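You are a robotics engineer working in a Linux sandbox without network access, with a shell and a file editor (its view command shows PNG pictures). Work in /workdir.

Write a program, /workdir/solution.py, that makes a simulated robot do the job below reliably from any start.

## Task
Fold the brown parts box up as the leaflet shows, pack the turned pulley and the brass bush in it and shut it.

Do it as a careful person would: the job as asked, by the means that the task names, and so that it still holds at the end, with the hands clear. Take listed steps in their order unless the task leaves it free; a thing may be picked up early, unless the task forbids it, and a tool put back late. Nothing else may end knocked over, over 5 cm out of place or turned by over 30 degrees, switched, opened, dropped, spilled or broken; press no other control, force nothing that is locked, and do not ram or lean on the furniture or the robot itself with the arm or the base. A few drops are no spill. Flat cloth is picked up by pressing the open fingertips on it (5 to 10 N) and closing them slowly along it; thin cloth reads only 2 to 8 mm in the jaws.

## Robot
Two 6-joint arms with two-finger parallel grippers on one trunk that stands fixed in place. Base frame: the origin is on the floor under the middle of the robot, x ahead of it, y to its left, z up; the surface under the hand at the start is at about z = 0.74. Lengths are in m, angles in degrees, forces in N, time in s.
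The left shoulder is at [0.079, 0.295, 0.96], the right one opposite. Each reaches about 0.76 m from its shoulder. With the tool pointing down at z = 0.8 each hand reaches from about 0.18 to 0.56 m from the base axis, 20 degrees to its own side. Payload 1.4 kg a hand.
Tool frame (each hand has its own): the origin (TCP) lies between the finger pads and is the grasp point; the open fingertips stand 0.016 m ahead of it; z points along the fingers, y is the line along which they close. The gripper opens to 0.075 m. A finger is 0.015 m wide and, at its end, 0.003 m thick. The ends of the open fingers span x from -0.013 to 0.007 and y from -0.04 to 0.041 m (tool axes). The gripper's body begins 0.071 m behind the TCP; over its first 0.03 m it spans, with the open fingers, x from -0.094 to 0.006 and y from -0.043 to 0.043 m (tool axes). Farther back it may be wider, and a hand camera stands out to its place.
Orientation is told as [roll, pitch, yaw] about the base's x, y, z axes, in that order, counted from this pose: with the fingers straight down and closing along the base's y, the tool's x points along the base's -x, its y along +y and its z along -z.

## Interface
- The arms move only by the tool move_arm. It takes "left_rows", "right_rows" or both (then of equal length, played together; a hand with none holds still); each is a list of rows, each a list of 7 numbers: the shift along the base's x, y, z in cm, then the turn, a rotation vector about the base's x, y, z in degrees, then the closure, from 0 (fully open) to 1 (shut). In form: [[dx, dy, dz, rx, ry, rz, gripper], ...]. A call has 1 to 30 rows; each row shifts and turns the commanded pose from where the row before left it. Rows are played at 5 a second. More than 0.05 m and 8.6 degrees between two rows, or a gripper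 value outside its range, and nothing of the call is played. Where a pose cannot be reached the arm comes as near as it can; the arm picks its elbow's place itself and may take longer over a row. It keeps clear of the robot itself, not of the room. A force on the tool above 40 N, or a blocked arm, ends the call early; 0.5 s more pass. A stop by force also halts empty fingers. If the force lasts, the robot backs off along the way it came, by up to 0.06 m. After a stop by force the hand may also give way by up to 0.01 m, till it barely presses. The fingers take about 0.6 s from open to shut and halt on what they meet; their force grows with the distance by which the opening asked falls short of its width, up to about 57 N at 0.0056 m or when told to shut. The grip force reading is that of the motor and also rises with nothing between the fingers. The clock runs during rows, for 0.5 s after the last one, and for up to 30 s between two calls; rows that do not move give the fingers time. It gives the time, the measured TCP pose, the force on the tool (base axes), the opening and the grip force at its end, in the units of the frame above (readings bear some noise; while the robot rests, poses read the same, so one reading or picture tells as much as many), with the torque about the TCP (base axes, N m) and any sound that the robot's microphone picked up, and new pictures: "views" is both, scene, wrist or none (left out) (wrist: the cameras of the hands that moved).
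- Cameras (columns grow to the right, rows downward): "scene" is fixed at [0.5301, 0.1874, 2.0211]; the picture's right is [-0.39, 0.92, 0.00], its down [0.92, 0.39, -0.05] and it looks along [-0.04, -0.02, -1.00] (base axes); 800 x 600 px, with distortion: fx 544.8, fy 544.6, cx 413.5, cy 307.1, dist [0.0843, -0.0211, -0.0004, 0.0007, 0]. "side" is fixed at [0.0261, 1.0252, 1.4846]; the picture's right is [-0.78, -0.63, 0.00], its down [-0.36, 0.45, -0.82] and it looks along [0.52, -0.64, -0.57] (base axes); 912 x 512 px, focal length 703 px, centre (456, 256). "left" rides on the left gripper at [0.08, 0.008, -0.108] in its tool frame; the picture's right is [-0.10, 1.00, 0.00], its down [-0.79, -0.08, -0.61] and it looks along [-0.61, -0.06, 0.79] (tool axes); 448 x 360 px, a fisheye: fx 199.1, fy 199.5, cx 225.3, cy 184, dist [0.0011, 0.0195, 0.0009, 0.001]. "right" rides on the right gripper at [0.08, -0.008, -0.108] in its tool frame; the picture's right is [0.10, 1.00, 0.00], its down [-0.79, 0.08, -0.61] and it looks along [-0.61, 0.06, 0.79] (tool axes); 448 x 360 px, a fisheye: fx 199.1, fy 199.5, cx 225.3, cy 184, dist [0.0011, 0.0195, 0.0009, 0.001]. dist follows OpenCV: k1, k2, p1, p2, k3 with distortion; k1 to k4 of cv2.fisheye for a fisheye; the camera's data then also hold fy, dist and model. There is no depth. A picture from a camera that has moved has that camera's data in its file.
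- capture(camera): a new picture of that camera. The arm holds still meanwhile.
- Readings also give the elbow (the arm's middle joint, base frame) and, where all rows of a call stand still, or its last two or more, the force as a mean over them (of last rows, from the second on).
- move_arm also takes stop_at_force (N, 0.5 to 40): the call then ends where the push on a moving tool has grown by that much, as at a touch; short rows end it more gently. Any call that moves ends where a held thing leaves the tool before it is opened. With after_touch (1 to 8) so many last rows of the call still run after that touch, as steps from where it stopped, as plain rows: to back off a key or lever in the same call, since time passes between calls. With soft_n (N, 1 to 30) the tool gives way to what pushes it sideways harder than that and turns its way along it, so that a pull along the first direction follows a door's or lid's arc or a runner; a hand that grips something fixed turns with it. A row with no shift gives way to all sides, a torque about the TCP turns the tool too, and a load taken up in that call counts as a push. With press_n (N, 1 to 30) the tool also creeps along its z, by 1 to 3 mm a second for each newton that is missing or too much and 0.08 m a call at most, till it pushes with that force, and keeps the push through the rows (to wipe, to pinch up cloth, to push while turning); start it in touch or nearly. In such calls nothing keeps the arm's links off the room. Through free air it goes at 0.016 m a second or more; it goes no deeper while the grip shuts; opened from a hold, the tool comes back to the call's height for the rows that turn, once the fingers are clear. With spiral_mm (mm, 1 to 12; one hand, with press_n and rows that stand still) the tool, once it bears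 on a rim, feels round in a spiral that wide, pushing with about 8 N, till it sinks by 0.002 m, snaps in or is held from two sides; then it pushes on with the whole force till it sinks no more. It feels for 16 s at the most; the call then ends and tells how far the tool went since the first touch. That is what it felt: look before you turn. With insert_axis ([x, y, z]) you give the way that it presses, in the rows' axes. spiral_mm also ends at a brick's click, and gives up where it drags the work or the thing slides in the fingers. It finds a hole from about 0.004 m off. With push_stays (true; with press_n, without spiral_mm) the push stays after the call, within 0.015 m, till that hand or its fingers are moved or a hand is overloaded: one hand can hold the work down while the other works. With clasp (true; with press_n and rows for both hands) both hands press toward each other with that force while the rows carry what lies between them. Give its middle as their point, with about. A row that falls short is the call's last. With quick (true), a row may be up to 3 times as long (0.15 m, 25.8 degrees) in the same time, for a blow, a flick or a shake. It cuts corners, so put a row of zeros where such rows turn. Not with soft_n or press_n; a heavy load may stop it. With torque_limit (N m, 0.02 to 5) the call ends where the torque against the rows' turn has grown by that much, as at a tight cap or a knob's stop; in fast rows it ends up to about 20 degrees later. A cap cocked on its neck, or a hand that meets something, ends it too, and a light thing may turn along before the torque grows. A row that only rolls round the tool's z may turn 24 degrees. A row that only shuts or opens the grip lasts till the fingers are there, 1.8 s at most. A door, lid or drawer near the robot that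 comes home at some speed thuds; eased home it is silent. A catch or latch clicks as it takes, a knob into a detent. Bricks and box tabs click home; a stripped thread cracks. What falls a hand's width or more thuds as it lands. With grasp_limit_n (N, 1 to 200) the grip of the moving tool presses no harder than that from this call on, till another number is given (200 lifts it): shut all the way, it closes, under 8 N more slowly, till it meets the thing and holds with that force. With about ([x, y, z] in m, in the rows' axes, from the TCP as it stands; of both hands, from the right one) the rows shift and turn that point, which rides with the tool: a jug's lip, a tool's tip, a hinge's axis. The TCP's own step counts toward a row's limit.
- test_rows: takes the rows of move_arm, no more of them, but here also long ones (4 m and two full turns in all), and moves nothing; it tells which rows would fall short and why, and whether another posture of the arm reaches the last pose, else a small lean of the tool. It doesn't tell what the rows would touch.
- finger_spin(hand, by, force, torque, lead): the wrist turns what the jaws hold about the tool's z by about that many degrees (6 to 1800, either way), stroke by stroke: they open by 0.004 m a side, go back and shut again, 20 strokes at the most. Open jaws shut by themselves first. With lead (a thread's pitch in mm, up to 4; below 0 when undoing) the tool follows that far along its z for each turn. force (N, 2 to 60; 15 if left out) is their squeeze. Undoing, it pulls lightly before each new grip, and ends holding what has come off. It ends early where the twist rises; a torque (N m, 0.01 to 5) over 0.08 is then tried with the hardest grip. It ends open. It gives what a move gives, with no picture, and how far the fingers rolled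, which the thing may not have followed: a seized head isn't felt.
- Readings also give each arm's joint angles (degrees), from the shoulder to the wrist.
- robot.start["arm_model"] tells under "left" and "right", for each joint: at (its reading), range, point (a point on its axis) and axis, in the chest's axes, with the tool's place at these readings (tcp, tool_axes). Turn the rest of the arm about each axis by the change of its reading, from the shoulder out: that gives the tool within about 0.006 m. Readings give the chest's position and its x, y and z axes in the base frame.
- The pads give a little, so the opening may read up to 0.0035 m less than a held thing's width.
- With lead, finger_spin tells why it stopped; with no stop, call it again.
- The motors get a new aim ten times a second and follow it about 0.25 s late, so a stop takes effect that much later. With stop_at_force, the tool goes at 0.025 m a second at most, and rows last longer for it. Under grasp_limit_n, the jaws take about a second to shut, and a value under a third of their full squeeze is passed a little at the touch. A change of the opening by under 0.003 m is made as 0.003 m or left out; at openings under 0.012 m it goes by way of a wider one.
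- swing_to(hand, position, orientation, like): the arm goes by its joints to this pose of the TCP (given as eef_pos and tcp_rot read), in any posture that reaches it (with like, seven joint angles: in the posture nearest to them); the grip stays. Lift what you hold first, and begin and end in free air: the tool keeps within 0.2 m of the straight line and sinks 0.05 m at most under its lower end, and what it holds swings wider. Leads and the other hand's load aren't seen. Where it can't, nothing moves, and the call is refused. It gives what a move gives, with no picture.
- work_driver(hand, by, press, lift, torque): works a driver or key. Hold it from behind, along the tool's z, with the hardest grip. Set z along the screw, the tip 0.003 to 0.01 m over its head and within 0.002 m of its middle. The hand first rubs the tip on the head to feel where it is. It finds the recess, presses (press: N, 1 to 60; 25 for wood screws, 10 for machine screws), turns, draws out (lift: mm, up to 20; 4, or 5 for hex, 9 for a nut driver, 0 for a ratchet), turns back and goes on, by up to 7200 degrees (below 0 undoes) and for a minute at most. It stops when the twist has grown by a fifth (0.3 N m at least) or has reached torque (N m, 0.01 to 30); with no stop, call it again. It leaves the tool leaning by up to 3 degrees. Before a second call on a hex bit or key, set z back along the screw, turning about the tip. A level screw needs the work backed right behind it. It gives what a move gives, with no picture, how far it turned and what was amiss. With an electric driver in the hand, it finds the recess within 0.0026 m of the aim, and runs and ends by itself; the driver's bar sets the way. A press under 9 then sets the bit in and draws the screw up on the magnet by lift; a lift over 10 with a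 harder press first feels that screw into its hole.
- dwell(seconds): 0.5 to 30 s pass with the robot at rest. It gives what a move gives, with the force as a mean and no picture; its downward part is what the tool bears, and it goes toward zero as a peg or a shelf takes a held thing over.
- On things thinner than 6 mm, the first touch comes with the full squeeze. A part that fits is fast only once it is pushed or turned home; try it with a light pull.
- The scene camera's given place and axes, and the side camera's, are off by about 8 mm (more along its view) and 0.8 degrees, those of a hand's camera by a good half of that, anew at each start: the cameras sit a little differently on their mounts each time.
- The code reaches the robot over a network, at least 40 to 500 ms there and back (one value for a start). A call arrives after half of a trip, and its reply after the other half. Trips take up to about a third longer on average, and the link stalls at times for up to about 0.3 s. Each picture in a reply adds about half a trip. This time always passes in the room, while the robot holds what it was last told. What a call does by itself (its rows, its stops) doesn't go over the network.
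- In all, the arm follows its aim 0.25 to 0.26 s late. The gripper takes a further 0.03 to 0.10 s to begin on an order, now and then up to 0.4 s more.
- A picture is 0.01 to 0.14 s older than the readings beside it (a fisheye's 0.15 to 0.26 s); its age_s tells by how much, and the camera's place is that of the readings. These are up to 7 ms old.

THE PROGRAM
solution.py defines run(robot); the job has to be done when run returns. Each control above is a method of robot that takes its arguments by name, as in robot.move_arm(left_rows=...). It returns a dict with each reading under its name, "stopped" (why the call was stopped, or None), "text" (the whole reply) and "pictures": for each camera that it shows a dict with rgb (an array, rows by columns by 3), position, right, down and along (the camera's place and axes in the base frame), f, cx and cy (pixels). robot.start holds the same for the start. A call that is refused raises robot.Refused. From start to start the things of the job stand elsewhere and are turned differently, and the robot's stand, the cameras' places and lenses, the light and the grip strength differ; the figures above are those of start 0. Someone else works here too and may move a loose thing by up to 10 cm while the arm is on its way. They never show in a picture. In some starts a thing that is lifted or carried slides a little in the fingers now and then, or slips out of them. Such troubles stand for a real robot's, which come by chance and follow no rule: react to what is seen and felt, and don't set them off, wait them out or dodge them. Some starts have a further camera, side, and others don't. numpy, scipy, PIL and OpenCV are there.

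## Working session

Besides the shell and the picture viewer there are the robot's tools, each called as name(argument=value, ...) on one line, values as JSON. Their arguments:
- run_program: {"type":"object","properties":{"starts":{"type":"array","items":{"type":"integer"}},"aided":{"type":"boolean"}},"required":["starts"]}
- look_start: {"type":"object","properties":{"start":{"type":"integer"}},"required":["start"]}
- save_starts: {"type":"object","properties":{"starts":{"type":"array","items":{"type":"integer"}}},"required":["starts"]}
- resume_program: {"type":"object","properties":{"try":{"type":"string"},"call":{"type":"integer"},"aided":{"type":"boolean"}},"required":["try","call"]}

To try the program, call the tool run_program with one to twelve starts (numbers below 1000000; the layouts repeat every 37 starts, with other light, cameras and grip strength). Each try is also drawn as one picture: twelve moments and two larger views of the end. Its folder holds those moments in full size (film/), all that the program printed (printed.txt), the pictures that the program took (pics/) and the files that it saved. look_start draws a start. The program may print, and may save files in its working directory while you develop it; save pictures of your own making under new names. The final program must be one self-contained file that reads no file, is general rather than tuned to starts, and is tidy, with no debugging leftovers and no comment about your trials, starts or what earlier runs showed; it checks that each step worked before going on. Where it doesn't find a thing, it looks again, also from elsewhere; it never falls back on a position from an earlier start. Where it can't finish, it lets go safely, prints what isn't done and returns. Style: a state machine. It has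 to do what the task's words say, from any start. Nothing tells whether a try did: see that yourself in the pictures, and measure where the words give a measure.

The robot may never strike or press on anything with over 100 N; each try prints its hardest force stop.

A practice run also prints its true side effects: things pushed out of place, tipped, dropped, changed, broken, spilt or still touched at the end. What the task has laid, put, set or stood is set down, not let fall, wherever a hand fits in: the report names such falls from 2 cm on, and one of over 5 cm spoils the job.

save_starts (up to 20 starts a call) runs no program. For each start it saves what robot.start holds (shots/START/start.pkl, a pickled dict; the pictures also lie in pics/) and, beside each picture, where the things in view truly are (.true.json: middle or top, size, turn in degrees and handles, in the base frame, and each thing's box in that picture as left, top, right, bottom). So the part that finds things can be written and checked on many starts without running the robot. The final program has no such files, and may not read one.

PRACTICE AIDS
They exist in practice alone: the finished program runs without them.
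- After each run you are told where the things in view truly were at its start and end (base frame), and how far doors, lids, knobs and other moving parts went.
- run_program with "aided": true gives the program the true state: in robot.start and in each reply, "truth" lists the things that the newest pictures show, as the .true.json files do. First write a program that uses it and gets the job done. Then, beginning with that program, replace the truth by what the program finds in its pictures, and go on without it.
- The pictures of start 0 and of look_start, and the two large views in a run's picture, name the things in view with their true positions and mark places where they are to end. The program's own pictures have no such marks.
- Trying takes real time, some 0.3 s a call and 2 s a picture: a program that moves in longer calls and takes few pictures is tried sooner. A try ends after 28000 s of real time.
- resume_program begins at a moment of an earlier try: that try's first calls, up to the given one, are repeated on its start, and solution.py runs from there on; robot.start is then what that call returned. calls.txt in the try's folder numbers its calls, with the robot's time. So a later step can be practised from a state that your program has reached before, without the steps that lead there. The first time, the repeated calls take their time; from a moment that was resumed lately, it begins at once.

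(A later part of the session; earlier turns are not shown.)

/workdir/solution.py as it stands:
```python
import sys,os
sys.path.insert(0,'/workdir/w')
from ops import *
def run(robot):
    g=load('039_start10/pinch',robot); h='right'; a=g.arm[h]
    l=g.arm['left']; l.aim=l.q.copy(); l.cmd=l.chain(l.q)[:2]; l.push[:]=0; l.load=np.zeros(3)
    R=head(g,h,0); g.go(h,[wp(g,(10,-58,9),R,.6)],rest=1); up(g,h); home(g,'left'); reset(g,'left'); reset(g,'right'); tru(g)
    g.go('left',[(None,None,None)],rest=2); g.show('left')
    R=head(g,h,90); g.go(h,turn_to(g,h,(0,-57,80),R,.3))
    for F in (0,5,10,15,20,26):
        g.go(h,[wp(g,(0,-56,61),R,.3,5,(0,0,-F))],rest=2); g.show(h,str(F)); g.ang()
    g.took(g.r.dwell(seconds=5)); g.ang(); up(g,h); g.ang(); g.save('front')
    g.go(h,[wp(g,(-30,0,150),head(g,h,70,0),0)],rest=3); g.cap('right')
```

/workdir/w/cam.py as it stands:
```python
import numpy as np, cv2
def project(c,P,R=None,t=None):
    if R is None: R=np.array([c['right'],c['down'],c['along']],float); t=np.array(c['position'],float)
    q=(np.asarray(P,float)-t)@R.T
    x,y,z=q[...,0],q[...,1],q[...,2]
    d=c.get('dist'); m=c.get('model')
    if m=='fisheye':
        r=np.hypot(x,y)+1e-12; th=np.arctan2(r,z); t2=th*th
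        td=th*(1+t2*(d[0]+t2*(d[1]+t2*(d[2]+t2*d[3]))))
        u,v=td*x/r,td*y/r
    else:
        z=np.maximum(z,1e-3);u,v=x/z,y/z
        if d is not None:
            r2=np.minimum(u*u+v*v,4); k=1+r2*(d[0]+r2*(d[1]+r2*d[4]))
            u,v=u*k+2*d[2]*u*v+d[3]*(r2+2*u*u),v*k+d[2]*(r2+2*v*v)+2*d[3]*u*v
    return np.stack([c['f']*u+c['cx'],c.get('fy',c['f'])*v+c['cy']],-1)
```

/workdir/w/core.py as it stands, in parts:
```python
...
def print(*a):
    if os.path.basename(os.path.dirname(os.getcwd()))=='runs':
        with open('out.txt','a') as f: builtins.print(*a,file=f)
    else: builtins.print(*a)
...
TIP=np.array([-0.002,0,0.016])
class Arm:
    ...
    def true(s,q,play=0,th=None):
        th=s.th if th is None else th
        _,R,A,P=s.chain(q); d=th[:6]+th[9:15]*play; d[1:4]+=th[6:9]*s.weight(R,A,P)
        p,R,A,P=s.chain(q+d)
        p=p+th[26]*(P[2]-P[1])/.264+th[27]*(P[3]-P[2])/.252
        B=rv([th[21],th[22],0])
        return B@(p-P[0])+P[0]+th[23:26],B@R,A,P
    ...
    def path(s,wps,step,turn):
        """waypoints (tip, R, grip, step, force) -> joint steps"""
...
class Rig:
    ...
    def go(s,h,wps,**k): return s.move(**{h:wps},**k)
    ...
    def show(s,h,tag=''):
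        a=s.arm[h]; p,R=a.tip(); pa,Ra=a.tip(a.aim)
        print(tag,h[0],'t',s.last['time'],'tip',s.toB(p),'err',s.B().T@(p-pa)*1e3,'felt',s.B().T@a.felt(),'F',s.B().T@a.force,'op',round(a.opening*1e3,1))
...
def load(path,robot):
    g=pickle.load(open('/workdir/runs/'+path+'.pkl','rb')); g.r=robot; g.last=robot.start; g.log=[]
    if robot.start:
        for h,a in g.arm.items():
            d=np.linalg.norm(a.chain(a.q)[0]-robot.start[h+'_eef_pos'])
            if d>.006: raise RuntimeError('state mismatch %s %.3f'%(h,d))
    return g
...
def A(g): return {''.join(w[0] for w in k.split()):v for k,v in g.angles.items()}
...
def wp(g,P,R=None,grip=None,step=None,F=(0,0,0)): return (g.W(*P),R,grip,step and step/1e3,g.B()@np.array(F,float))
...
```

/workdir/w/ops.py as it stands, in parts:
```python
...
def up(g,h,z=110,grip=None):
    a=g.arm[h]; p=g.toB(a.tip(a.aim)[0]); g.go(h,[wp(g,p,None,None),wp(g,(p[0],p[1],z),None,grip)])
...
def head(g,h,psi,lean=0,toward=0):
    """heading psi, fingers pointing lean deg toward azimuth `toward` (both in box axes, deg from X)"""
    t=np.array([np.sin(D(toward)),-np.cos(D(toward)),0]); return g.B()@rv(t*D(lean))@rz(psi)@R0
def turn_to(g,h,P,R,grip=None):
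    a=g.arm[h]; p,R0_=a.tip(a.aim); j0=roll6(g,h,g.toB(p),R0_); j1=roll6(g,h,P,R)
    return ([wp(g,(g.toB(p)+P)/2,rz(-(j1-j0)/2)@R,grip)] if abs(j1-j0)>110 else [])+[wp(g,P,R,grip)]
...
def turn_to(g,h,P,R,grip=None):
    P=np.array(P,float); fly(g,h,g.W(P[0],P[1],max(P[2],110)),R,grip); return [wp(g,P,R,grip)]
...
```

```bash
cd /workdir; cat w/ops.py; cat w/lib.py; cat w/o w/oo
```

```text
from core import *
Z=np.array([0,0,1.])
def other(h): return SIDES[h=='left']
def orient(g,h,u,lean,p=None,tilt=0,flip=None):
    """fingers close along u (box axes) and point `lean` deg toward -u; camera on the robot's side"""
    u=g.B()@np.array([*u[:2],0.]); t=np.cross(Z,u); sg=1 if h=='left' else -1
    rad=np.array([g.box[0]-.06,g.box[1]-.3*sg,0]) if p is None else np.array([p[0]-.06,p[1]-.3*sg,0])
    x=t if (t@rad<0)!=bool(flip) else -t
    R=np.column_stack([x,np.cross(-Z,x),-Z])
    return rv(u*D(tilt))@rv(t*D(lean))@R
def pad(R,g,u,grip):
    """tool point on the pad of the finger that lies toward +u"""
    return TIP+[0,np.sign(R[:,1]@g.B()@np.array([*u[:2],0.]))*.0376*(1-grip),0]
def up(g,h,z=110,grip=None):
    a=g.arm[h]; p=g.toB(a.tip(a.aim)[0]); g.go(h,[wp(g,p,None,None),wp(g,(p[0],p[1],z),None,grip)])
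def hold(g,h,P,u,lean=12,F=18,z=3):
    a=g.arm[h]; a.point=TIP; R=orient(g,h,u,lean,g.W(*P,0))
    g.go(h,[wp(g,(*P,100),R,1),wp(g,(*P,z+12),R,1,20),wp(g,(*P,z),R,1,5),wp(g,(*P,z),R,1,5,(0,0,-F))],rest=1); g.show(h,'hold')
def tru(g):
    P={'brown parts box':(0,0)}; T=g.tbox; old=g.box.copy(); g.box[:2]=T['centre'][:2]+g.off
    if abs((np.degrees(g.box[2])-T['yaw']+180)%360-180)>.7: g.box[2]=D(T['yaw'])
    print('   box moved',(g.box-old)*[1e3,1e3,57.3])
def poke(g,h,o,u,L,n,top=28,N=9,lean=15):
    a=g.arm[h]; o=np.array([*o,0.]); u=np.array([*u,0.]); R=orient(g,h,u,lean,g.W(*(o+u*L))); a.point=pad(R,g,u,.5)
    W=[wp(g,o+u*(L+10)+Z*90,R,.5),wp(g,o+u*(L+10)+Z*12,R,.5,20),wp(g,o+u*(L+7),R,.5,5),wp(g,o+u*(L+7),R,.5,5,-5*Z),wp(g,o+u*L,R,.5,4,-5*Z-2*u),wp(g,o+u*L,R,.5,4,-5*Z-N*u)]
    g.go(h,W); g.show(h,'bite')
    W=[]
    for t in np.linspace(0,top,8):
        d=u*np.cos(D(t))+Z*np.sin(D(t)); nn=Z*np.cos(D(t))-u*np.sin(D(t)); W.append(wp(g,o+d*L,R,.5,6,-N*d+nn*t/25))
    g.go(h,W,rest=1); g.show(h,'lift %.1f'%A(g).get(n,0)); g.took(g.r.dwell(seconds=5)); g.show(h,'held %.1f'%A(g).get(n,0))
    g.go(h,[wp(g,o+d*L,R,.5,6,-4*d),wp(g,o+u*(L+3)+Z*10,R,.5,8,-1*u),wp(g,o+u*(L+12)+Z*3,R,.5,8)]); g.ang('poked')
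def foldover(g,h,o,u,L,n,t0,t1,k=.15,lean=25,secs=8,s=10,jam=0):
    a=g.arm[h]; o=np.array([*o,1.5]); u=np.array([*u,0.]); R=orient(g,h,u,lean,g.W(*(o+u*L))); a.point=pad(R,g,u,.5)
    def at(t,load=1,gap=0):
        d=u*np.cos(D(t))+Z*np.sin(D(t)); nn=Z*np.cos(D(t))-u*np.sin(D(t)); f=max(t,90-lean); P=o+d*L-nn*(1.5+gap)-s*(u*np.cos(D(f))+Z*np.sin(D(f)))
        P=P-nn*3*max(0,np.sin(D(t-90+lean)))
        P[2]=max(P[2],.5); return wp(g,P,R,.5,10,load*(nn*(k*D(.4*t+8)/(L-s)*1e3+jam*max(0,t-131))-d*np.interp(t,[30,70],[2,0])))
    g.go(h,[wp(g,o+u*(L+10)-Z*.5,R,.5,8)]+[at(t) for t in np.linspace(t0,t1,int((t1-t0)/8))],rest=1); g.show(h,'fold %.1f'%A(g).get(n,0))
    g.took(g.r.dwell(seconds=secs)); top=A(g).get(n,0)
    g.go(h,[at(t,0) for t in np.linspace(t1,.6*t1-14,6)]); p=g.toB(a.tip(a.aim)[0]); g.go(h,[wp(g,p+(u*np.sin(D(lean))+Z*np.cos(D(lean)))*60,R,.5)]); g.ang('folded from %.1f'%top)

def dirn(n,v,ang): return on(n,np.array(v,float),ang)-on(n,np.zeros(3),ang)
def grasp(g,n,P,along,ang,sign):
    """tool pose for pads on both faces of panel n at flat point P, fingers pointing along flat direction `along`"""
    z=g.B()@dirn(n,(*along,0),ang); y=sign*g.B()@dirn(n,Z,ang)
    return on(n,(*P,1.5),ang),np.column_stack([np.cross(y,z),y,z])
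def roll6(g,h,P,R):
    """wrist roll that a pose needs, unlimited"""
    p=g.W(*P); sg=1 if h=='left' else -1; a=g.arm[h]; az=np.degrees(np.arctan2(p[1]-.3*sg,p[0]-.06))
    return (np.degrees(np.arctan2(-R[1,0],-R[0,0]))-az+180)%360-180
def ear(g,h,sx,sy,top=142,secs=8,r=38,side=88,now=0):
    a=g.arm[h]; n='lr'[sx>0]+'fb'[sy>0]+'e'; a.point=TIP
    def at(t,sign,w,lift=0,s=side):
        P,R=grasp(g,n,(sx*(127+lift),sy*(58.3+r)),(-sx,0),{n:t,n[0]+'s':s},sign); return P,R,1-w/75.2
    for stage in range(2):
        best=None
        for sign in (1,-1):
            j=[roll6(g,h,*at(t,sign,0)[:2]) for t in range(int(now),top+1,2)]
            ok=np.cumprod(np.abs(j)<108).sum()
            if best is None or ok>best[0]: best=(ok,sign)
        sign=best[1]; end=min(top,now+2*best[0]); P,R,gr=at(now,sign,40,50,88)
        g.go(h,turn_to(g,h,P,R,gr)+[wp(g,*at(now,sign,40,0,88),15)],turn=8); g.go(h,[wp(g,*at(now,sign,0,0,88))]); g.show(h,'pinch')
        g.go(h,[wp(g,*at(t,sign,0),15) for t in np.linspace(now,end,int((end-now)/7)+2)],rest=1); g.show(h,'ear %.1f side %.1f'%(A(g).get(n,0),A(g)[n[0]+'s']))
        g.took(g.r.dwell(seconds=secs if end==top else 5)); t=A(g).get(n,0); now=.65*(end-12)
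        g.go(h,[wp(g,*at(t,sign,0),15) for t in np.linspace(end,now,int((end-now)/7)+2)]+[wp(g,*at(now,sign,0,0,92))]); g.go(h,[wp(g,*at(now,sign,25,0,90))]); g.go(h,[wp(g,*at(now,sign,25,50,90))]); g.ang('ear from %.1f'%t)
        if end==top: break
SPH=np.array([[-.002,0,.008,.006],[-.037,.01,-.043,.005],[-.037,-.01,-.043,.005],[.006,.066,-.072,.006],[.006,-.066,-.072,.006],[-.087,.056,-.066,.01],[-.087,-.056,-.066,.01],[-.048,.043,-.09,.007],[-.048,-.043,-.09,.007],[-.045,0,-.155,.032],[.093,0,-.126,.009],[.037,0,-.123,.006],[-.045,0,-.175,.034],[-.097,0,-.112,.006]])
RAD=np.r_[SPH[:,3],.035,.05,.025,.025,.025]
def balls(a,q):
    p,R,_,P=a.chain(q); f=P[3]-P[2]; e=(P[4]-P[3])/.084; y=np.cross(f,Z); n=np.cross(e,y/np.linalg.norm(y))
    return np.vstack([p+SPH[:,:3]@R.T,P[4]+.01*e-.026*n,P[3]+.009*e,P[3]-.15*f,P[3]-.3*f,P[3]-.5*f])
def clear(g,Q):
    B={h:balls(g.arm[h],Q.get(h,g.arm[h].aim)) for h in SIDES}
    d=(np.linalg.norm(B['left'][:,None]-B['right'],axis=2)-RAD[:,None]-RAD).min()
    return d,min((np.hypot(np.maximum(C[:,0]-.158,0),np.maximum(C[:,2]-.889,0))-RAD).min() for C in B.values())
_play=Rig.play
def play(s,paths,*a,**k):
    n=max(len(p) for p in paths.values()); c=np.array([clear(s,{h:p[min(i,len(p)-1)][0] for h,p in paths.items()}) for i in range(n)]).min(0)
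    if c.min()<.012: print('!! clearance',c*1e3)
    r=_play(s,paths,*a,**k)
    if 'out of reach' in r['text']: raise RuntimeError('short')
    return r
Rig.play=play
def head(g,h,psi,lean=0,toward=0):
    """heading psi, fingers pointing lean deg toward azimuth `toward` (both in box axes, deg from X)"""
    t=np.array([np.sin(D(toward)),-np.cos(D(toward)),0]); return g.B()@rv(t*D(lean))@rz(psi)@R0
def turn_to(g,h,P,R,grip=None):
    a=g.arm[h]; p,R0_=a.tip(a.aim); j0=roll6(g,h,g.toB(p),R0_); j1=roll6(g,h,P,R)
    return ([wp(g,(g.toB(p)+P)/2,rz(-(j1-j0)/2)@R,grip)] if abs(j1-j0)>110 else [])+[wp(g,P,R,grip)]
def hold2(g,h,P,R,F=18,z=3):
    a=g.arm[h]; a.point=TIP
    g.go(h,turn_to(g,h,(*P,110),R,1)+[wp(g,(*P,z+12),R,1,20),wp(g,(*P,z),R,1,5),wp(g,(*P,z),R,1,5,(0,0,-F))],rest=1,turn=8); g.show(h,'hold')
def pick(g,h,p,R,z=.004):
    a=g.arm[h]; a.point=TIP; p=np.array([p[0],p[1],TABLE+z])
    g.go(h,[(p+Z*.1,R,0),(p+Z*.03,R,0,.02),(p,R,0,.008)],rest=1); g.go(h,[(p,R,1)],rest=3); print('pick',a.opening); g.go(h,[(p+Z*.1,R,1,.015)])
def put(g,h,p,R,z=.004):
    a=g.arm[h]; p=np.array([p[0],p[1],TABLE+z]); w=1-(a.opening+.012)/.0752
    g.go(h,[(p+Z*.1,R,1),(p+Z*.02,R,1,.02),(p,R,1,.005)],rest=1); g.go(h,[(p,R,w)]); g.go(h,[(p+Z*.1,R,w,.015)])
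def carry(g,h,n,P,along,ang,path):
    a=g.arm[h]; a.point=TIP; old=g.box.copy(); best=None
    for sign in (1,-1):
        j=[]
        for b in [old]+path: g.box=np.array(b); j.append(abs(roll6(g,h,*grasp(g,n,P,along,ang,sign))))
        if best is None or max(j)<best[0]: best=(max(j),sign)
    g.box=old; T,R=grasp(g,n,P,along,ang,best[1]); back=-g.B().T@R[:,2]
    g.go(h,turn_to(g,h,T+back*60,R,.45)+[wp(g,T,R,.45,15)],turn=8); g.go(h,[wp(g,T,R,1)]); g.show(h,'carry'); W=[]
    for b0,b1 in zip([old]+path,path):
        b0,b1=np.array(b0),np.array(b1)
        for t in np.linspace(0,1,int(max(np.linalg.norm((b1-b0)[:2])/.015,abs(b1[2]-b0[2])/D(4)))+2)[1:]:
            g.box=b0+(b1-b0)*t; T,R=grasp(g,n,P,along,ang,best[1]); W.append(wp(g,T+Z,R,1))
    g.go(h,W,rest=1); g.go(h,[wp(g,T,R,.7)]); g.go(h,[wp(g,T+back*60,R,.7,15)]); tru(g)
def ik(g,h,p,R):
    a=g.arm[h]; sg=1 if h=='left' else -1; w=p-.2*R[:,2]-.044*R[:,0]; az=np.arctan2(w[1]-.3*sg,w[0]-.06)
    j=(np.arctan2(-R[1,0],-R[0,0])-az+np.pi)%(2*np.pi)-np.pi
    q=np.array([-sg*az,D(45),D(90),D(45),D(90),np.clip(sg*j,-2,2)]); return a.solve(p-R@a.point,R,q,n=80)
def fly(g,h,p,R,grip=None,**k):
    a=g.arm[h]; q,e=ik(g,h,np.array(p,float),R)
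    if e>.002: print('!! fly',h,e,np.degrees(q)); raise RuntimeError('fly')
    n=int(np.abs(q-a.aim).max()/D(6))+2; q0=a.aim; grip=a.grip if grip is None else grip
    return g.play({h:[(q0+(q-q0)*t,grip,np.zeros(3)) for t in np.linspace(0,1,n)[1:]]},**k)
def turn_to(g,h,P,R,grip=None):
    P=np.array(P,float); fly(g,h,g.W(P[0],P[1],max(P[2],110)),R,grip); return [wp(g,P,R,grip)]
def home(g,h):
    up(g,h,max(120,g.toB(g.arm[h].tip()[0])[2])); g.arm[h].point=TIP; fly(g,h,(.3,.28 if h=='left' else -.28,.9),tool(0))
def front(g,h='right'):
    a=g.arm[h]; o=other(h)
    hold2(g,o,(-25,15),head(g,o,0,15,-90),18); tru(g)
    R=orient(g,h,(0,-1),15,g.W(0,-184,0)); g.go(h,turn_to(g,h,(0,-190,100),R,.5))
    poke(g,h,(0,-126.4),(0,-1),57.2,'iw',top=34)
    lean=25; u=np.array([0,-1.,0]); R=orient(g,h,u,lean,g.W(0,-184,0)); a.point=pad(R,g,u,.5)
    W=[wp(g,(0,-194,1),R,.5,8)]; f=u*np.sin(D(lean))+Z*np.cos(D(lean))
    for t in (4,10,20,30,40,50,60):
        ang=dict(fw=t,wt=.45*t,iw=.4*t); E=on('iw',(0,-183.6,0),ang); ab=t*1.85
        d=dirn('iw',u,ang); P=E-12*(f if ab<90-lean else d); P[2]=max(P[2],.5); W.append(wp(g,P,R,.5,8,dirn('iw',Z,ang)*1.5))
    g.go(h,W); g.took(g.r.dwell(seconds=3)); g.ang()
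    p=g.toB(a.tip(a.aim)[0]); g.go(h,[wp(g,p+(0,-70,5),R,.5,15)]); g.ang()
def roll(g,h='right',X=10,r=35):
    a=g.arm[h]
    def at(ang,lean,w=None):
        Ai=on('iw',(X,-126.4-r,0),ang); w=w or min(70,(Ai[1]+63+1.5)/np.cos(D(lean)))
        P=Ai+np.array([0,np.cos(D(lean)),np.sin(D(lean))])*(-w/2); return P,head(g,h,0,lean,90),1-w/75.2
    a.point=TIP
    P,R,gr=at(dict(fw=25,wt=0,iw=0),30,60); g.go(h,[wp(g,P+(0,-30,20),R,gr,15),wp(g,P+(0,0,10),R,gr,10)])
    for fw,t,lean,w in ((45,0,30,60),(60,10,30,60),(72,25,30,60),(78,45,30,55),(80,65,30,55),(82,85,30,55),(85,100,30,None),(88,112,28,None),(90,125,24,None),(90,140,20,None),(90,152,14,None),(90,162,9,None),(90,170,5,None)):
        ang=dict(fw=fw,wt=t/2,iw=t/2); g.go(h,[wp(g,*at(ang,lean,w),6,dirn('iw',Z,ang)*min(4,t/15+1))]); g.show(h,'%d %d'%(fw,t)); g.ang()
        if t in (85,140): g.cap('right')
    g.save('roll')
    P,R,gr=at(dict(fw=90,wt=90,iw=90),2); g.go(h,[wp(g,P,R,gr,4)]); g.ang(); g.go(h,[wp(g,P,R,1,4)],rest=3); g.show(h); g.ang(); print(g.angles)
    g.go(h,[wp(g,P,R,.6,4)]); g.go(h,[wp(g,P+(0,0,80),R,.6,10)]); g.ang()
def poke(g,h,o,u,L,n,top=50,N=9,lean=9,secs=4,grow=0):
    a=g.arm[h]; o=np.array([*o,0.]); u=np.array([*u,0.]); R=orient(g,h,u,lean,g.W(*(o+u*L))); a.point=pad(R,g,u,.5)
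    W=[wp(g,o+u*(L+10)+Z*12,R,.5,20),wp(g,o+u*(L+5),R,.5,5),wp(g,o+u*(L+5),R,.5,5,-3*Z),wp(g,o+u*L,R,.5,4,-3*Z-2*u),wp(g,o+u*L,R,.5,4,-4*Z-N*u)]
    g.go(h,W); g.show(h,'bite'); t0=0; lead=0
    def at(t,N,T):
        d=u*np.cos(D(t))+Z*np.sin(D(t)); nn=Z*np.cos(D(t))-u*np.sin(D(t)); return wp(g,o+d*(L+grow*t/60),orient(g,h,u,lean-max(0,t-30)*.4,g.W(*(o+u*L))),.5,6,-N*d+nn*T)
    for t1 in (top/2,top*.8,top,top):
        g.go(h,[at(t,np.interp(t,[10,30],[N,6.5]),min(1.5,t/15)+lead) for t in np.linspace(t0,t1,int((t1-t0)/4)+2)[1:]],rest=1); t0=t1
        v=g.toB(a.tip()[0])-o; now=np.degrees(np.arctan2(v[2],v@u)); lead+=(t1-now)*.08; g.show(h,'lift %.0f r %.0f lead %.1f'%(now,np.hypot(v[2],v@u),lead)); g.ang()
    g.took(g.r.dwell(seconds=secs)); g.ang('held')
    d=u*np.cos(D(top))+Z*np.sin(D(top)); g.go(h,[at(top,3,0),at(top*.75,2,0),at(top*.5,1,0),wp(g,o+u*(L+25)+Z*d[2]*L*.7,R,.5,12)]); g.ang('poked')
def curl(g,h='right'):
    assert A(g)['wt']>3 or 'Dry' in str(g.r)
    a=g.arm[h]; lean=30; u=np.array([0,-1.,0]); R=orient(g,h,u,lean,g.W(0,-184,0)); a.point=pad(R,g,u,.5); B=A(g)
    W=[wp(g,(0,-200,20),R,.5,12),wp(g,(0,-195,3),R,.5,8)]; f=u*np.sin(D(lean))+Z*np.cos(D(lean))
    for t in (0,10,20,30,40,50,60,66):
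        ang=dict(fw=t,wt=B['wt']+min(t,20)*.45,iw=B['iw']+min(t,20)*.4); E=on('iw',(0,-183.6,0),ang); ab=sum(ang.values())
        d=dirn('iw',u,ang); P=E-20*(f if ab<90-lean else d); P[2]=max(P[2],3); W.append(wp(g,P,R,.5,8,dirn('iw',Z,ang)*1.5*(t>0)))
    g.go(h,W); g.took(g.r.dwell(seconds=3)); g.ang('curl')
    p=g.toB(a.tip(a.aim)[0]); g.go(h,[wp(g,p+(0,-80,5),R,.5,15)]); g.ang()
import numpy as np, cv2, pickle
from scipy.spatial.transform import Rotation as Rot
from cam import project
R0=np.diag([-1.,1,-1])
def rv(v): return cv2.Rodrigues(np.asarray(v,float))[0]
def vr(R): return Rot.from_matrix(R).as_rotvec()
def rx(a): return rv([np.radians(a),0,0])
def ry(a): return rv([0,np.radians(a),0])
def rz(a): return rv([0,0,np.radians(a)])
def rpy(r,p,y): return rz(y)@ry(p)@rx(r)@R0
def to_rpy(R): return Rot.from_matrix(R@R0).as_euler('xyz',degrees=True)
IDX=[0,1,3,4,5,6]
class Kin:
    def __init__(s,m,chest):
        s.at=np.radians(np.array(m['at'])[IDX]); s.rng=np.radians(np.array(m['range'])[IDX])
        s.pt=np.array(m['point'])[IDX]+chest; s.ax=np.array(m['axis'])[IDX]; s.ax/=np.linalg.norm(s.ax,axis=1)[:,None]
        s.p=np.array(m['tcp'])+chest; u,_,v=np.linalg.svd(np.array(m['tool_axes']).T); s.R=u@v
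    def fk(s,q,full=False):
        R=np.eye(3);t=np.zeros(3);A=[];P=[]
        for i in range(6):
            A.append(R@s.ax[i]);P.append(R@s.pt[i]+t)
            r=rv(s.ax[i]*(q[i]-s.at[i])); t=t+R@(s.pt[i]-r@s.pt[i]); R=R@r
        p=R@s.p+t
        if full: return p,R@s.R,np.array(A),np.array(P)
        return p,R@s.R
    def jac(s,q):
        p,R,A,P=s.fk(q,True)
        return p,R,np.vstack([np.cross(A,p-P).T,A.T])
    def ik(s,p,R,q=None,n=60):
        q=(s.at if q is None else q).copy()
        for _ in range(n):
            pp,RR,J=s.jac(q); e=np.r_[p-pp,0.2*cv2.Rodrigues(R@RR.T)[0].ravel()]
            if np.linalg.norm(e)<1e-5: break
            J[3:]*=0.2
            d=J.T@np.linalg.solve(J@J.T+1e-4*np.eye(6),e); d*=min(1,0.4/np.abs(d).max())
            q=np.clip(q+d,s.rng[:,0],s.rng[:,1])
        return q,np.linalg.norm(e)
class Bot:
    def __init__(s,robot,model=None):
        s.r=robot; s.last=robot.start; s.log=[]
        s.cmd={h:[*s.pose(h),0.0] for h in ('left','right')}
        m=model or robot.start['arm_model']
        s.kin={h:Kin(m[h],np.array([0,0,0.96])) for h in m}
    def pose(s,h): return np.array(s.last[h+'_eef_pos']),rpy(*s.last[h+'_tcp_rot'])
    def q(s,h): return np.radians(np.array(s.last[h+'_joint angles'])[IDX])
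    def rows(s,h,wps,step=0.03,turn=8):
        p,R,g=s.cmd[h]; out=[]
        for (p1,R1,g1) in wps:
            p1=p if p1 is None else np.array(p1,float); R1=R if R1 is None else R1; g1=g if g1 is None else g1
            w=np.degrees(vr(R1@R.T)); n=int(max(1,np.ceil(np.linalg.norm(p1-p)/step),np.ceil(np.linalg.norm(w)/turn)))
            out+=[[*((p1-p)*100/n),*(w/n),g1]]*n
            p,R,g=p1,R1,g1
        s.cmd[h]=[p,R,g]
        return [[float(x) for x in r] for r in out]
    def move(s,left=None,right=None,step=0.03,turn=8,views='none',**k):
        rows={h:s.rows(h,w,step,turn) for h,w in (('left',left),('right',right)) if w}
        n=max(len(r) for r in rows.values())
        for h,r in rows.items(): r+=[[0,0,0,0,0,0,r[-1][6]]]*(n-len(r))
        for i in range(0,n,30):
            s.last=s.r.move_arm(**{h+'_rows':r[i:i+30] for h,r in rows.items()},views=views if i+30>=n else 'none',**k)
            s.last['cmd']={h:list(c) for h,c in s.cmd.items()}; s.last['rows']={h:r[i:i+30] for h,r in rows.items()}; s.log.append(s.last)
            if s.last['stopped']: print('STOP',s.last['stopped']); break
        return s.last
    def cap(s,c):
        r=s.r.capture(camera=c); s.log.append(r); return r
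    def show(s,h,tag=''):
        p,R=s.pose(h); c=s.cmd[h]
        print(tag,h,'t',s.last['time'],'p',p,'err mm',np.round((p-c[0])*1000,1),'deg',np.round(np.degrees(vr(R@c[1].T)),1),'F',s.last[h+'_contact_force'],'op',s.last[h+'_opening'])
#!/bin/bash
cd /workdir; for d in $(ls -d runs/* | tail -${1:-1}); do echo "== $d"; cut -c1-210 $d/out.txt; tail -8 $d/printed.txt; done; date
d=$(ls -d runs/* | tail -1); grep SAVED $d/out.txt | while read a n t; do echo "$n: call $(grep " $t s" $d/calls.txt | head -1)"; done
#!/bin/bash
/workdir/w/o | sed -e "s/'//g" -e 's/box \[\(.*\), 0.74.\] /[\1] /' -e 's/ F \[.*\] op/ op/' -e 's/: /:/g' -e 's/  */ /g'
```

View /workdir/runs/040_start10/pics/279_right.png

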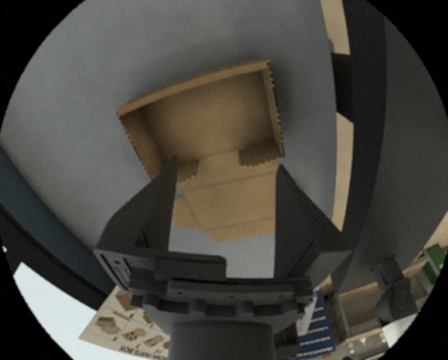

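```bash
cd /workdir; ls; ls runs | tail -5; ls runs/040_start10; cat runs/040_start10/printed.txt | tail -30; ls *.png w/*.png 2>/dev/null; cat w/fit.py w/cam.py w/geo.py w/dry.py
```

```text
pics
runs
shots
solution.py
start0
w
036_start10
037_start10
038_start10
039_start10
040_start10
calls.txt
film
film.png
front.pkl
out.txt
pics
printed.txt
solution.py
w/blank0.png
w/leaf0.png
w/m.png
w/scenes0.png
w/scenes1.png
w/scenes2.png
w/scenes3.png
w/top0.png
w/top1.png
import numpy as np,cv2
from scipy.ndimage import map_coordinates
from lib import *
HALF=[(0,-183.6),(33,-183.6),(35,-187),(66,-187),(68,-183.6),(86,-183.6),(89,-120),(93,-118.8),(137.7,-118.8),(147.7,-99.7),(147.7,-59),(149.7,-58),(149.7,58),(147.7,59),(147.7,99.2),(137.5,118.3),(94.7,118.3),None,(87,125.2),(97.4,128.1),(108.8,135.7),(121,151.3),(131.1,169.4),(136.8,183.5),(136.8,207),(87,226.2),(87,232.5),(82,232.5),(70.5,282.5),(0,282.5)]
CREASE=[((91.5,-55),(91.5,55)),((0,61.5),(88,61.5)),((0,-61.5),(28,-61.5)),((0,119.6),(84,119.6)),((0,232.5),(78,232.5)),((87,130),(87,225)),((97,58.3),(146,58.3)),((97,-58.3),(146,-58.3))]
SLIT=[((93.9,63),(93.9,116)),((93.9,-63),(93.9,-116)),((35,-55.4),(66,-55.4))]
def samples(step=5):
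    out=[]
    segs=[(a,b,0) for a,b in zip(HALF,HALF[1:]) if a and b]+[(a,b,1) for a,b in CREASE]+[(a,b,2) for a,b in SLIT]
    for k,(a,b,kind) in enumerate(segs):
        a,b=np.array(a,float),np.array(b,float); L=np.linalg.norm(b-a)
        if L<8: continue
        d=(b-a)/L; n=np.array([d[1],-d[0]]); m=max(1,int((L-4)/step))
        for t in (np.arange(m)+0.5)/m:
            p=a+d*(2+t*(L-4))
            for sx in (1,-1): out.append([p[0]*sx/1e3,p[1]/1e3,0.003,n[0]*sx,n[1],0,kind,k,t])
    return np.array(out),segs
S,SEGS=samples()
def measure(c,img,R,t,rng,S=S):
    P,N,kind=S[:,:3],S[:,3:6],S[:,6]
    uv=project(c,P,R,t); T=np.cross(N,[0,0,1]); tv=project(c,P+T*1e-3,R,t)-uv; tv/=np.linalg.norm(tv,axis=1)[:,None]+1e-9
    nv=np.stack([tv[:,1],-tv[:,0]],1); dn=((project(c,P+N*1e-3,R,t)-uv)*nv).sum(1); nv*=np.sign(dn)[:,None]
    o=np.arange(-rng-4,rng+4.01,0.5)
    q=uv[:,None,None]+o[None,:,None,None]*nv[:,None,None]+np.array([-1.5,0,1.5])[None,None,:,None]*tv[:,None,None]
    q=q.astype(np.float32).reshape(len(P),-1,2)
    prof=cv2.remap(img,q[...,0].copy(),q[...,1].copy(),cv2.INTER_LINEAR).reshape(len(P),len(o),3,3).mean(2)
    I=prof.sum(2)/3; ch=(prof[...,0]-prof[...,2])/(prof.sum(2)+10); rb=prof[...,0]-prof[...,2]
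    c0=slice(8,len(o)-8); sh=lambda a,k:a[:,8+k:len(o)-8+k]
    inb=np.minimum(sh(ch,-4),sh(ch,-7))>0.11
    e=(sh(rb,-2)-sh(rb,2))/(sh(I,-5)+5)*inb*(sh(I,5)>0.45*sh(I,-5))
    both=(np.minimum(sh(ch,-8),sh(ch,8))>0.11)
    w=np.clip(np.abs(dn)*3.5*2,3,8).astype(int)
    rid=np.zeros_like(e)
    for k in np.unique(w):
        m=w==k; rid[m]=((np.minimum(sh(I,-k),sh(I,k))-(sh(I,-1)+sh(I,0)+sh(I,1))/3)/(sh(I,k)+5))[m]
    sc=np.where(kind[:,None]==0,e/0.15,np.where(kind[:,None]==1,rid*both/0.03*(rid<0.2),rid*both/0.12))
    j=np.argmax(sc,1); i=np.arange(len(P)); best=sc[i,j]
    ok=(best>1)&(j>0)&(j<sc.shape[1]-1)&(uv[:,0]>5)&(uv[:,1]>5)&(uv[:,0]<img.shape[1]-5)&(uv[:,1]<img.shape[0]-5)&(np.abs(dn)>0.15)
    j=np.clip(j,1,sc.shape[1]-2); a,b=sc[i,j-1],sc[i,j+1]
    d=o[c0][j]+0.25*(a-b)/np.minimum(a+b-2*best,-1e-6)
    return ok,uv+nv*d[:,None],nv,np.abs(dn)
def fit(c,R,t,rngs=(24,24,16,12,8,5,3,3)):
    img=c['rgb'].astype(np.float32)
    for rng in rngs:
        ok,m,nv,dn=measure(c,img,R,t,rng,S if rng<10 else S[S[:,6]!=1]); P=(S if rng<10 else S[S[:,6]!=1])[ok,:3]; m=m[ok]; nv=nv[ok]
        for it in range(6):
            f=lambda x:((project(c,P,R@rv(x[3:]).T,t+x[:3])-m)*nv).sum(1)
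            r=f(np.zeros(6)); J=np.stack([(f(np.eye(6)[k]*1e-5)-r)/1e-5 for k in range(6)],1)
            s=max(0.5,1.5*np.median(np.abs(r))); w=1/(1+(r/s)**2)
            H=J.T@(J*w[:,None])+np.diag([1e4]*3+[1e2]*3); x=-np.linalg.solve(H,J.T@(w*r)); R=R@rv(x[3:]).T; t=t+x[:3]
    return R,t,dict(ok=ok,r=r,dn=dn[ok],m=m,cov=np.linalg.inv(H)*s*s)
def camR(c): u,_,v=np.linalg.svd(np.array([c['right'],c['down'],c['along']],float)); return u@v
def draw(c,R,t,info=None,z=2):
    im=cv2.resize(c['rgb'][...,::-1].copy(),None,fx=z,fy=z,interpolation=cv2.INTER_CUBIC)
    for p in project(c,S[:,:3],R,t): cv2.circle(im,tuple(((p+.5)*z).astype(int)),1,(0,0,255),-1)
    if info:
        for p in info['m']: cv2.circle(im,tuple(((p+.5)*z).astype(int)),1,(0,255,0),-1)
    return im
import numpy as np, cv2
def project(c,P,R=None,t=None):
    if R is None: R=np.array([c['right'],c['down'],c['along']],float); t=np.array(c['position'],float)
    q=(np.asarray(P,float)-t)@R.T
    x,y,z=q[...,0],q[...,1],q[...,2]
    d=c.get('dist'); m=c.get('model')
    if m=='fisheye':
        r=np.hypot(x,y)+1e-12; th=np.arctan2(r,z); t2=th*th
        td=th*(1+t2*(d[0]+t2*(d[1]+t2*(d[2]+t2*d[3]))))
        u,v=td*x/r,td*y/r
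    else:
        z=np.maximum(z,1e-3);u,v=x/z,y/z
        if d is not None:
            r2=np.minimum(u*u+v*v,4); k=1+r2*(d[0]+r2*(d[1]+r2*d[4]))
            u,v=u*k+2*d[2]*u*v+d[3]*(r2+2*u*u),v*k+d[2]*(r2+2*v*v)+2*d[3]*u*v
    return np.stack([c['f']*u+c['cx'],c.get('fy',c['f'])*v+c['cy']],-1)
import json,glob,numpy as np,collections
acc=collections.defaultdict(list)
def things(i):
    T={}
    for f in glob.glob(f'/workdir/shots/{i}/pics/*.true.json'):
        for t in json.load(open(f))['things']: T[t['name']]=t
    return T
def frame(T):
    b=T['brown parts box']; c=np.array(b['centre'][:2]); y=np.radians(b['yaw'])
    ns=[n for n in ('lid','inner wall','back wall','wall top','front wall','tuck flap') if 'brown parts box '+n in T]
    P=np.array([T['brown parts box '+n]['centre'][:2] for n in ns]+[c])
    u,s,v=np.linalg.svd(P-P.mean(0)); Y=v[0]
    if Y@np.array([-np.sin(y),np.cos(y)])<0: Y=-Y
    return c,np.array([[Y[1],-Y[0]],Y])
if __name__=='__main__':
  for i in range(37):
    T=things(i); c,R=frame(T)
    for n,t in T.items():
        if n.startswith('brown'):
            for k in ('centre','pivot','top'):
                if k in t: acc[n,k].append(np.r_[R@(np.array(t[k][:2])-c),t[k][2]])
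            if 'handles' in t: acc[n,'h'].append(np.r_[R@(np.array(t['handles'][0][:2])-c),0])
            if 'axis' in t: acc[n,'ax'].append(np.r_[R@(np.array(t['axis'][:2])),0]/1000)
  for k,v in acc.items(): print(k[0][16:],k[1],len(v),np.round(np.mean(v,0)*1000,1))
  names=set()
  for i in range(40): names|=set(things(i))
  print([n for n in names if not n.startswith('brown')])
  import pickle
  for i in range(37):
    s=pickle.load(open(f'/workdir/shots/{i}/start.pkl','rb')); T=things(i); l=T.get('leaflet')
    p=s['pictures']['scene']
    print(i,p['position'],round(p['f']),p['rgb'].shape[:2],l and (l['centre'][:2],l['yaw']), s['chest position'])
import sys,os,re
sys.path.insert(0,'/workdir/w'); os.chdir('/tmp')
import core,ops,numpy as np
class Dry:
    start={}
    def dwell(s,**k): return None
def play(s,paths,rest=0,views='none',ff=1,**k):
    for h,p in paths.items():
        for st in p: s.arm[h].row(*st)
        s.arm[h].q=s.arm[h].aim.copy(); s.arm[h].opening=.0752*(1-s.arm[h].grip)
    s.last=dict(time=0,text='',stopped=None); return s.last
ops._play=play; core.Rig.took=lambda s,r:None; core.Rig.cap=lambda s,c:None; core.Rig.save=lambda s,n:print('--',n); core.Rig.show=lambda *a:None; core.Rig.ang=lambda *a:None; ops.tru=lambda g:None
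ns={}; exec(open('/workdir/solution.py').read(),ns); ns['run'](Dry())
```

```bash
cd /workdir; python -c "
import json,glob
f=sorted(glob.glob('shots/10/pics/*scene*true.json')+glob.glob('shots/10/*scene*true.json'));print(f)
for t in json.load(open(f[0])): print(t)
" | cut -c1-400
```

```text
['shots/10/pics/000_scene.true.json']
time_s
things
```

View /workdir/w/leaf0.png

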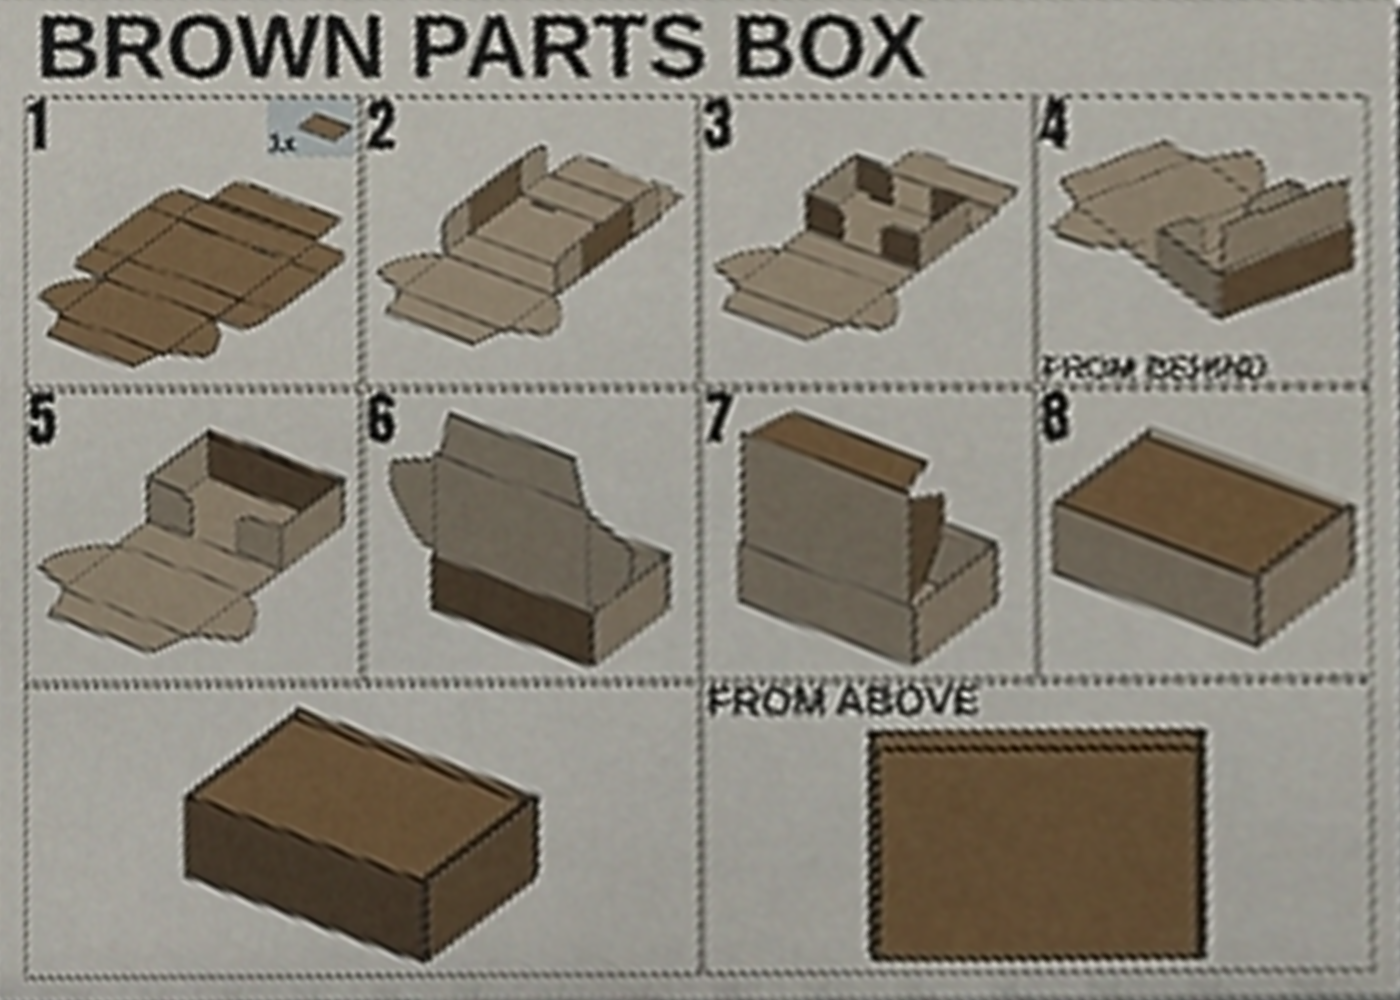

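```bash
cd /workdir; python -c "
import json,glob
for t in json.load(open('shots/10/pics/000_scene.true.json'))['things']: print(t)
" | cut -c1-330; tail -20 runs/040_start10/out.txt | cut -c1-200
```

```text
{'name': 'brown parts box', 'centre': [0.341, 0.069, 0.741], 'size': [0.183, 0.123, 0.003], 'yaw': -101.0, 'tilt': 0, 'foot_top_z': [0.74, 0.743], 'box': [318, 334, 445, 451]}
{'name': 'turned pulley', 'centre': [0.417, -0.137, 0.748], 'size': [0.056, 0.056, 0.017], 'yaw': 157.0, 'tilt': 0, 'foot_top_z': [0.74, 0.757], 'box': [490, 390, 521, 423]}
{'name': 'brown parts box inside', 'top': [0.343, 0.068, 0.743], 'size': [0.156, 0.086], 'yaw': -101.0}
{'name': 'brass bush', 'centre': [0.46, -0.23, 0.749], 'size': [0.048, 0.048, 0.018], 'yaw': 157.0, 'tilt': 0, 'foot_top_z': [0.74, 0.758]}
{'name': 'brown parts box right back ear', 'centre': [0.405, -0.066, 0.741], 'handles': [[0.428, -0.066, 0.741]], 'moves': 'turns', 'axis': [-0.18, -0.98, 0.0], 'pivot': [0.376, -0.061, 0.741], 'now': 0.0, 'shut_open': [90.0, 0.0], 'box': [445, 373, 485, 417]}
{'name': 'brown parts box right side', 'centre': [0.319, -0.05, 0.741], 'moves': 'turns', 'axis': [-0.98, 0.18, 0.0], 'pivot': [0.325, -0.021, 0.741], 'now': -0.0, 'shut_open': [90.0, 0.0], 'box': [400, 397, 469, 470]}
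{'name': 'brown parts box front wall', 'centre': [0.252, 0.085, 0.741], 'moves': 'turns', 'axis': [0.18, 0.98, 0.0], 'pivot': [0.281, 0.08, 0.741], 'now': -0.0, 'shut_open': [90.0, 0.0], 'box': [294, 385, 399, 478]}
{'name': 'brown parts box left side', 'centre': [0.364, 0.187, 0.741], 'moves': 'turns', 'axis': [0.98, -0.18, 0.0], 'pivot': [0.358, 0.159, 0.741], 'now': -0.0, 'shut_open': [90.0, 0.0], 'box': [300, 323, 363, 383]}
{'name': 'brown parts box wall top', 'centre': [0.22, 0.091, 0.741], 'moves': 'turns', 'axis': [0.18, 0.98, 0.0], 'pivot': [0.224, 0.091, 0.741], 'now': -0.0, 'shut_open': [90.0, 0.0], 'box': [294, 410, 375, 479]}
{'name': 'brown parts box left front ear', 'centre': [0.277, 0.203, 0.741], 'handles': [[0.253, 0.196, 0.741]], 'moves': 'turns', 'axis': [0.18, 0.98, 0.0], 'pivot': [0.307, 0.199, 0.741], 'now': -0.0, 'shut_open': [90.0, 0.0], 'box': [277, 367, 318, 408]}
{'name': 'brown parts box right lid wing', 'centre': [0.498, -0.07, 0.741], 'handles': [[0.508, -0.094, 0.741]], 'moves': 'turns', 'axis': [-0.98, 0.18, 0.0], 'pivot': [0.499, -0.049, 0.741], 'now': 0.0, 'shut_open': [90.0, 0.0], 'box': [465, 327, 511, 370]}
{'name': 'brown parts box right front ear', 'centre': [0.233, -0.034, 0.741], 'handles': [[0.212, -0.025, 0.741]], 'moves': 'turns', 'axis': [0.18, 0.98, 0.0], 'pivot': [0.262, -0.04, 0.741], 'now': -0.0, 'shut_open': [90.0, 0.0], 'box': [379, 450, 426, 493]}
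{'name': 'brown parts box back wall', 'centre': [0.431, 0.052, 0.741], 'moves': 'turns', 'axis': [-0.18, -0.98, 0.0], 'pivot': [0.402, 0.057, 0.741], 'now': -0.0, 'shut_open': [90.0, 0.0], 'box': [364, 318, 464, 395]}
{'name': 'brown parts box inner wall', 'centre': [0.189, 0.097, 0.741], 'handles': [[0.169, 0.101, 0.741]], 'moves': 'turns', 'axis': [0.18, 0.98, 0.0], 'pivot': [0.217, 0.092, 0.741], 'now': -0.0, 'shut_open': [90.0, 0.0], 'box': [274, 413, 373, 488]}
{'name': 'brown parts box left back ear', 'centre': [0.45, 0.171, 0.741], 'handles': [[0.47, 0.156, 0.741]], 'moves': 'turns', 'axis': [-0.18, -0.98, 0.0], 'pivot': [0.421, 0.177, 0.741], 'now': 0.0, 'shut_open': [90.0, 0.0], 'box': [353, 306, 381, 334]}
{'name': 'brown parts box lid', 'centre': [0.515, 0.036, 0.741], 'moves': 'turns', 'axis': [-0.18, -0.98, 0.0], 'pivot': [0.459, 0.047, 0.741], 'now': -0.0, 'shut_open': [90.0, 0.0], 'box': [393, 269, 501, 369]}
reset left [-1.8  1.5  0. ] 578.0
reset right [ 0.   0.5 -0.2] 578.9
   box moved [-1. -1. -1.]
 l t 580.1 tip [-69.7 340.9 161.3] err [ 0.5 -0.6 -0.3] felt [ 0.  -0.  -0.2] F [ 0.1 -0.5 -0.5] op 0.0
0 r t 586.3 tip [  0.2 -58.9  63. ] err [ 0.2 -2.9  2. ] felt [ 0.2  0.2 -0.1] F [ 1.5 -1.5  2. ] op 52.9
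 box [0.356, -0.068, 0.742] -2.0 0 {'fw': 90, 'iw': 109, 'lbe': 83, 'lfe': 90, 'ls': 91, 'rbe': 85, 'rfe': 90, 'rlw': 1, 'rs': 90, 'wt': 70}
5 r t 587.8 tip [ -0.3 -58.7  62.1] err [-0.3 -2.7  1.1] felt [ 0.2  0.2 -4.5] F [ 0.3 -0.5  9.2] op 52.6
 box [0.356, -0.068, 0.741] -2.0 0 {'fw': 90, 'iw': 109, 'lbe': 83, 'lfe': 90, 'ls': 91, 'rbe': 85, 'rfe': 90, 'rlw': 1, 'rs': 90, 'wt': 70}
10 r t 589.3 tip [ -0.6 -58.6  61.7] err [-0.6 -2.6  0.7] felt [ 0.1  0.2 -9.3] F [-0.6 -1.1 14.9] op 52.6
 box [0.356, -0.068, 0.741] -2.0 0 {'fw': 90, 'iw': 109, 'lbe': 83, 'lfe': 90, 'ls': 91, 'rbe': 85, 'rfe': 90, 'rlw': 1, 'rs': 90, 'wt': 70}
15 r t 590.7 tip [ -0.8 -58.7  61.4] err [-0.8 -2.7  0.4] felt [  0.1   0.2 -14.3] F [-0.9 -1.  19.3] op 52.6
 box [0.356, -0.068, 0.741] -2.0 0 {'fw': 90, 'iw': 109, 'lbe': 83, 'lfe': 90, 'ls': 91, 'rbe': 85, 'rfe': 90, 'rlw': 1, 'rs': 90, 'wt': 70}
20 r t 592.2 tip [ -1.  -58.8  61. ] err [-1.  -2.8 -0. ] felt [  0.    0.2 -19.2] F [-0.4 -1.1 23.9] op 52.6
 box [0.356, -0.067, 0.741] -2.0 0 {'fw': 90, 'iw': 108, 'lbe': 83, 'lfe': 90, 'ls': 91, 'rbe': 85, 'rfe': 90, 'rlw': 1, 'rs': 90, 'wt': 70}
26 r t 593.7 tip [ -2.5 -59.8  58.4] err [-2.5 -3.8 -2.6] felt [ -0.1   0.2 -24.3] F [-0.3 -3.3 28.2] op 52.6
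 box [0.356, -0.067, 0.741] -2.0 0 {'fw': 90, 'iw': 108, 'lbe': 83, 'lfe': 90, 'ls': 91, 'rbe': 85, 'rfe': 90, 'rlw': 1, 'rs': 90, 'wt': 70}
 box [0.357, -0.067, 0.741] -2.0 0 {'fw': 90, 'iw': 108, 'lbe': 83, 'lfe': 90, 'ls': 91, 'rbe': 85, 'rfe': 90, 'rlw': 1, 'rs': 90, 'wt': 70}
 box [0.357, -0.067, 0.742] -2.0 0 {'fw': 90, 'iw': 108, 'lbe': 83, 'lfe': 90, 'ls': 91, 'rbe': 85, 'rfe': 90, 'rlw': 1, 'rs': 90, 'wt': 70}
SAVED front 601.8
```

```bash
cd /workdir; cat > solution.py <<'E'
import sys,os
sys.path.insert(0,'/workdir/w')
from ops import *
def ang(g,t=''): print(t,{k:round(v,1) for k,v in A(g).items() if k in('fw','wt','iw','lfe','rfe')},round(g.arm['right'].opening*1e3,1))
def run(robot):
    g=load('040_start10/front',robot); h='right'; a=g.arm[h]; a.point=TIP
    R=head(g,h,0); g.go(h,turn_to(g,h,(10,-57,80),R,.6)); g.go(h,[wp(g,(10,-57,9),R,.6,10)],rest=1); g.show(h); ang(g)
    g.go(h,[wp(g,(10,-58,9),R,1)],rest=3); g.show(h); ang(g,'full')
    g.go(h,[wp(g,(10,-58,9),R,1,5,(0,0,-15))],rest=3); g.show(h); ang(g,'down')
    g.go(h,[wp(g,(10,-58,9),R,.75)],rest=1); ang(g,'open')
    for lean in (4,8):
        R=head(g,h,0,lean,-90); g.go(h,[wp(g,(10,-58,9),R,.7)],rest=1); g.go(h,[wp(g,(10,-58,9),R,1)],rest=3); g.show(h); ang(g,'lean %d'%lean)
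        g.go(h,[wp(g,(10,-58,9),R,.7)],rest=1); ang(g,'open')
    R=head(g,h,0); g.go(h,[wp(g,(10,-58,9),R,.6)]); up(g,h); g.ang()
E
python w/dry.py
```

```text
 {'fw': 89.8, 'wt': 69.8, 'lfe': 89.6, 'rfe': 89.6, 'iw': 108.2} 30.1
full {'fw': 89.8, 'wt': 69.8, 'lfe': 89.6, 'rfe': 89.6, 'iw': 108.2} 0.0
down {'fw': 89.8, 'wt': 69.8, 'lfe': 89.6, 'rfe': 89.6, 'iw': 108.2} 0.0
open {'fw': 89.8, 'wt': 69.8, 'lfe': 89.6, 'rfe': 89.6, 'iw': 108.2} 18.8
lean 4 {'fw': 89.8, 'wt': 69.8, 'lfe': 89.6, 'rfe': 89.6, 'iw': 108.2} 0.0
open {'fw': 89.8, 'wt': 69.8, 'lfe': 89.6, 'rfe': 89.6, 'iw': 108.2} 22.6
lean 8 {'fw': 89.8, 'wt': 69.8, 'lfe': 89.6, 'rfe': 89.6, 'iw': 108.2} 0.0
open {'fw': 89.8, 'wt': 69.8, 'lfe': 89.6, 'rfe': 89.6, 'iw': 108.2} 22.6
```

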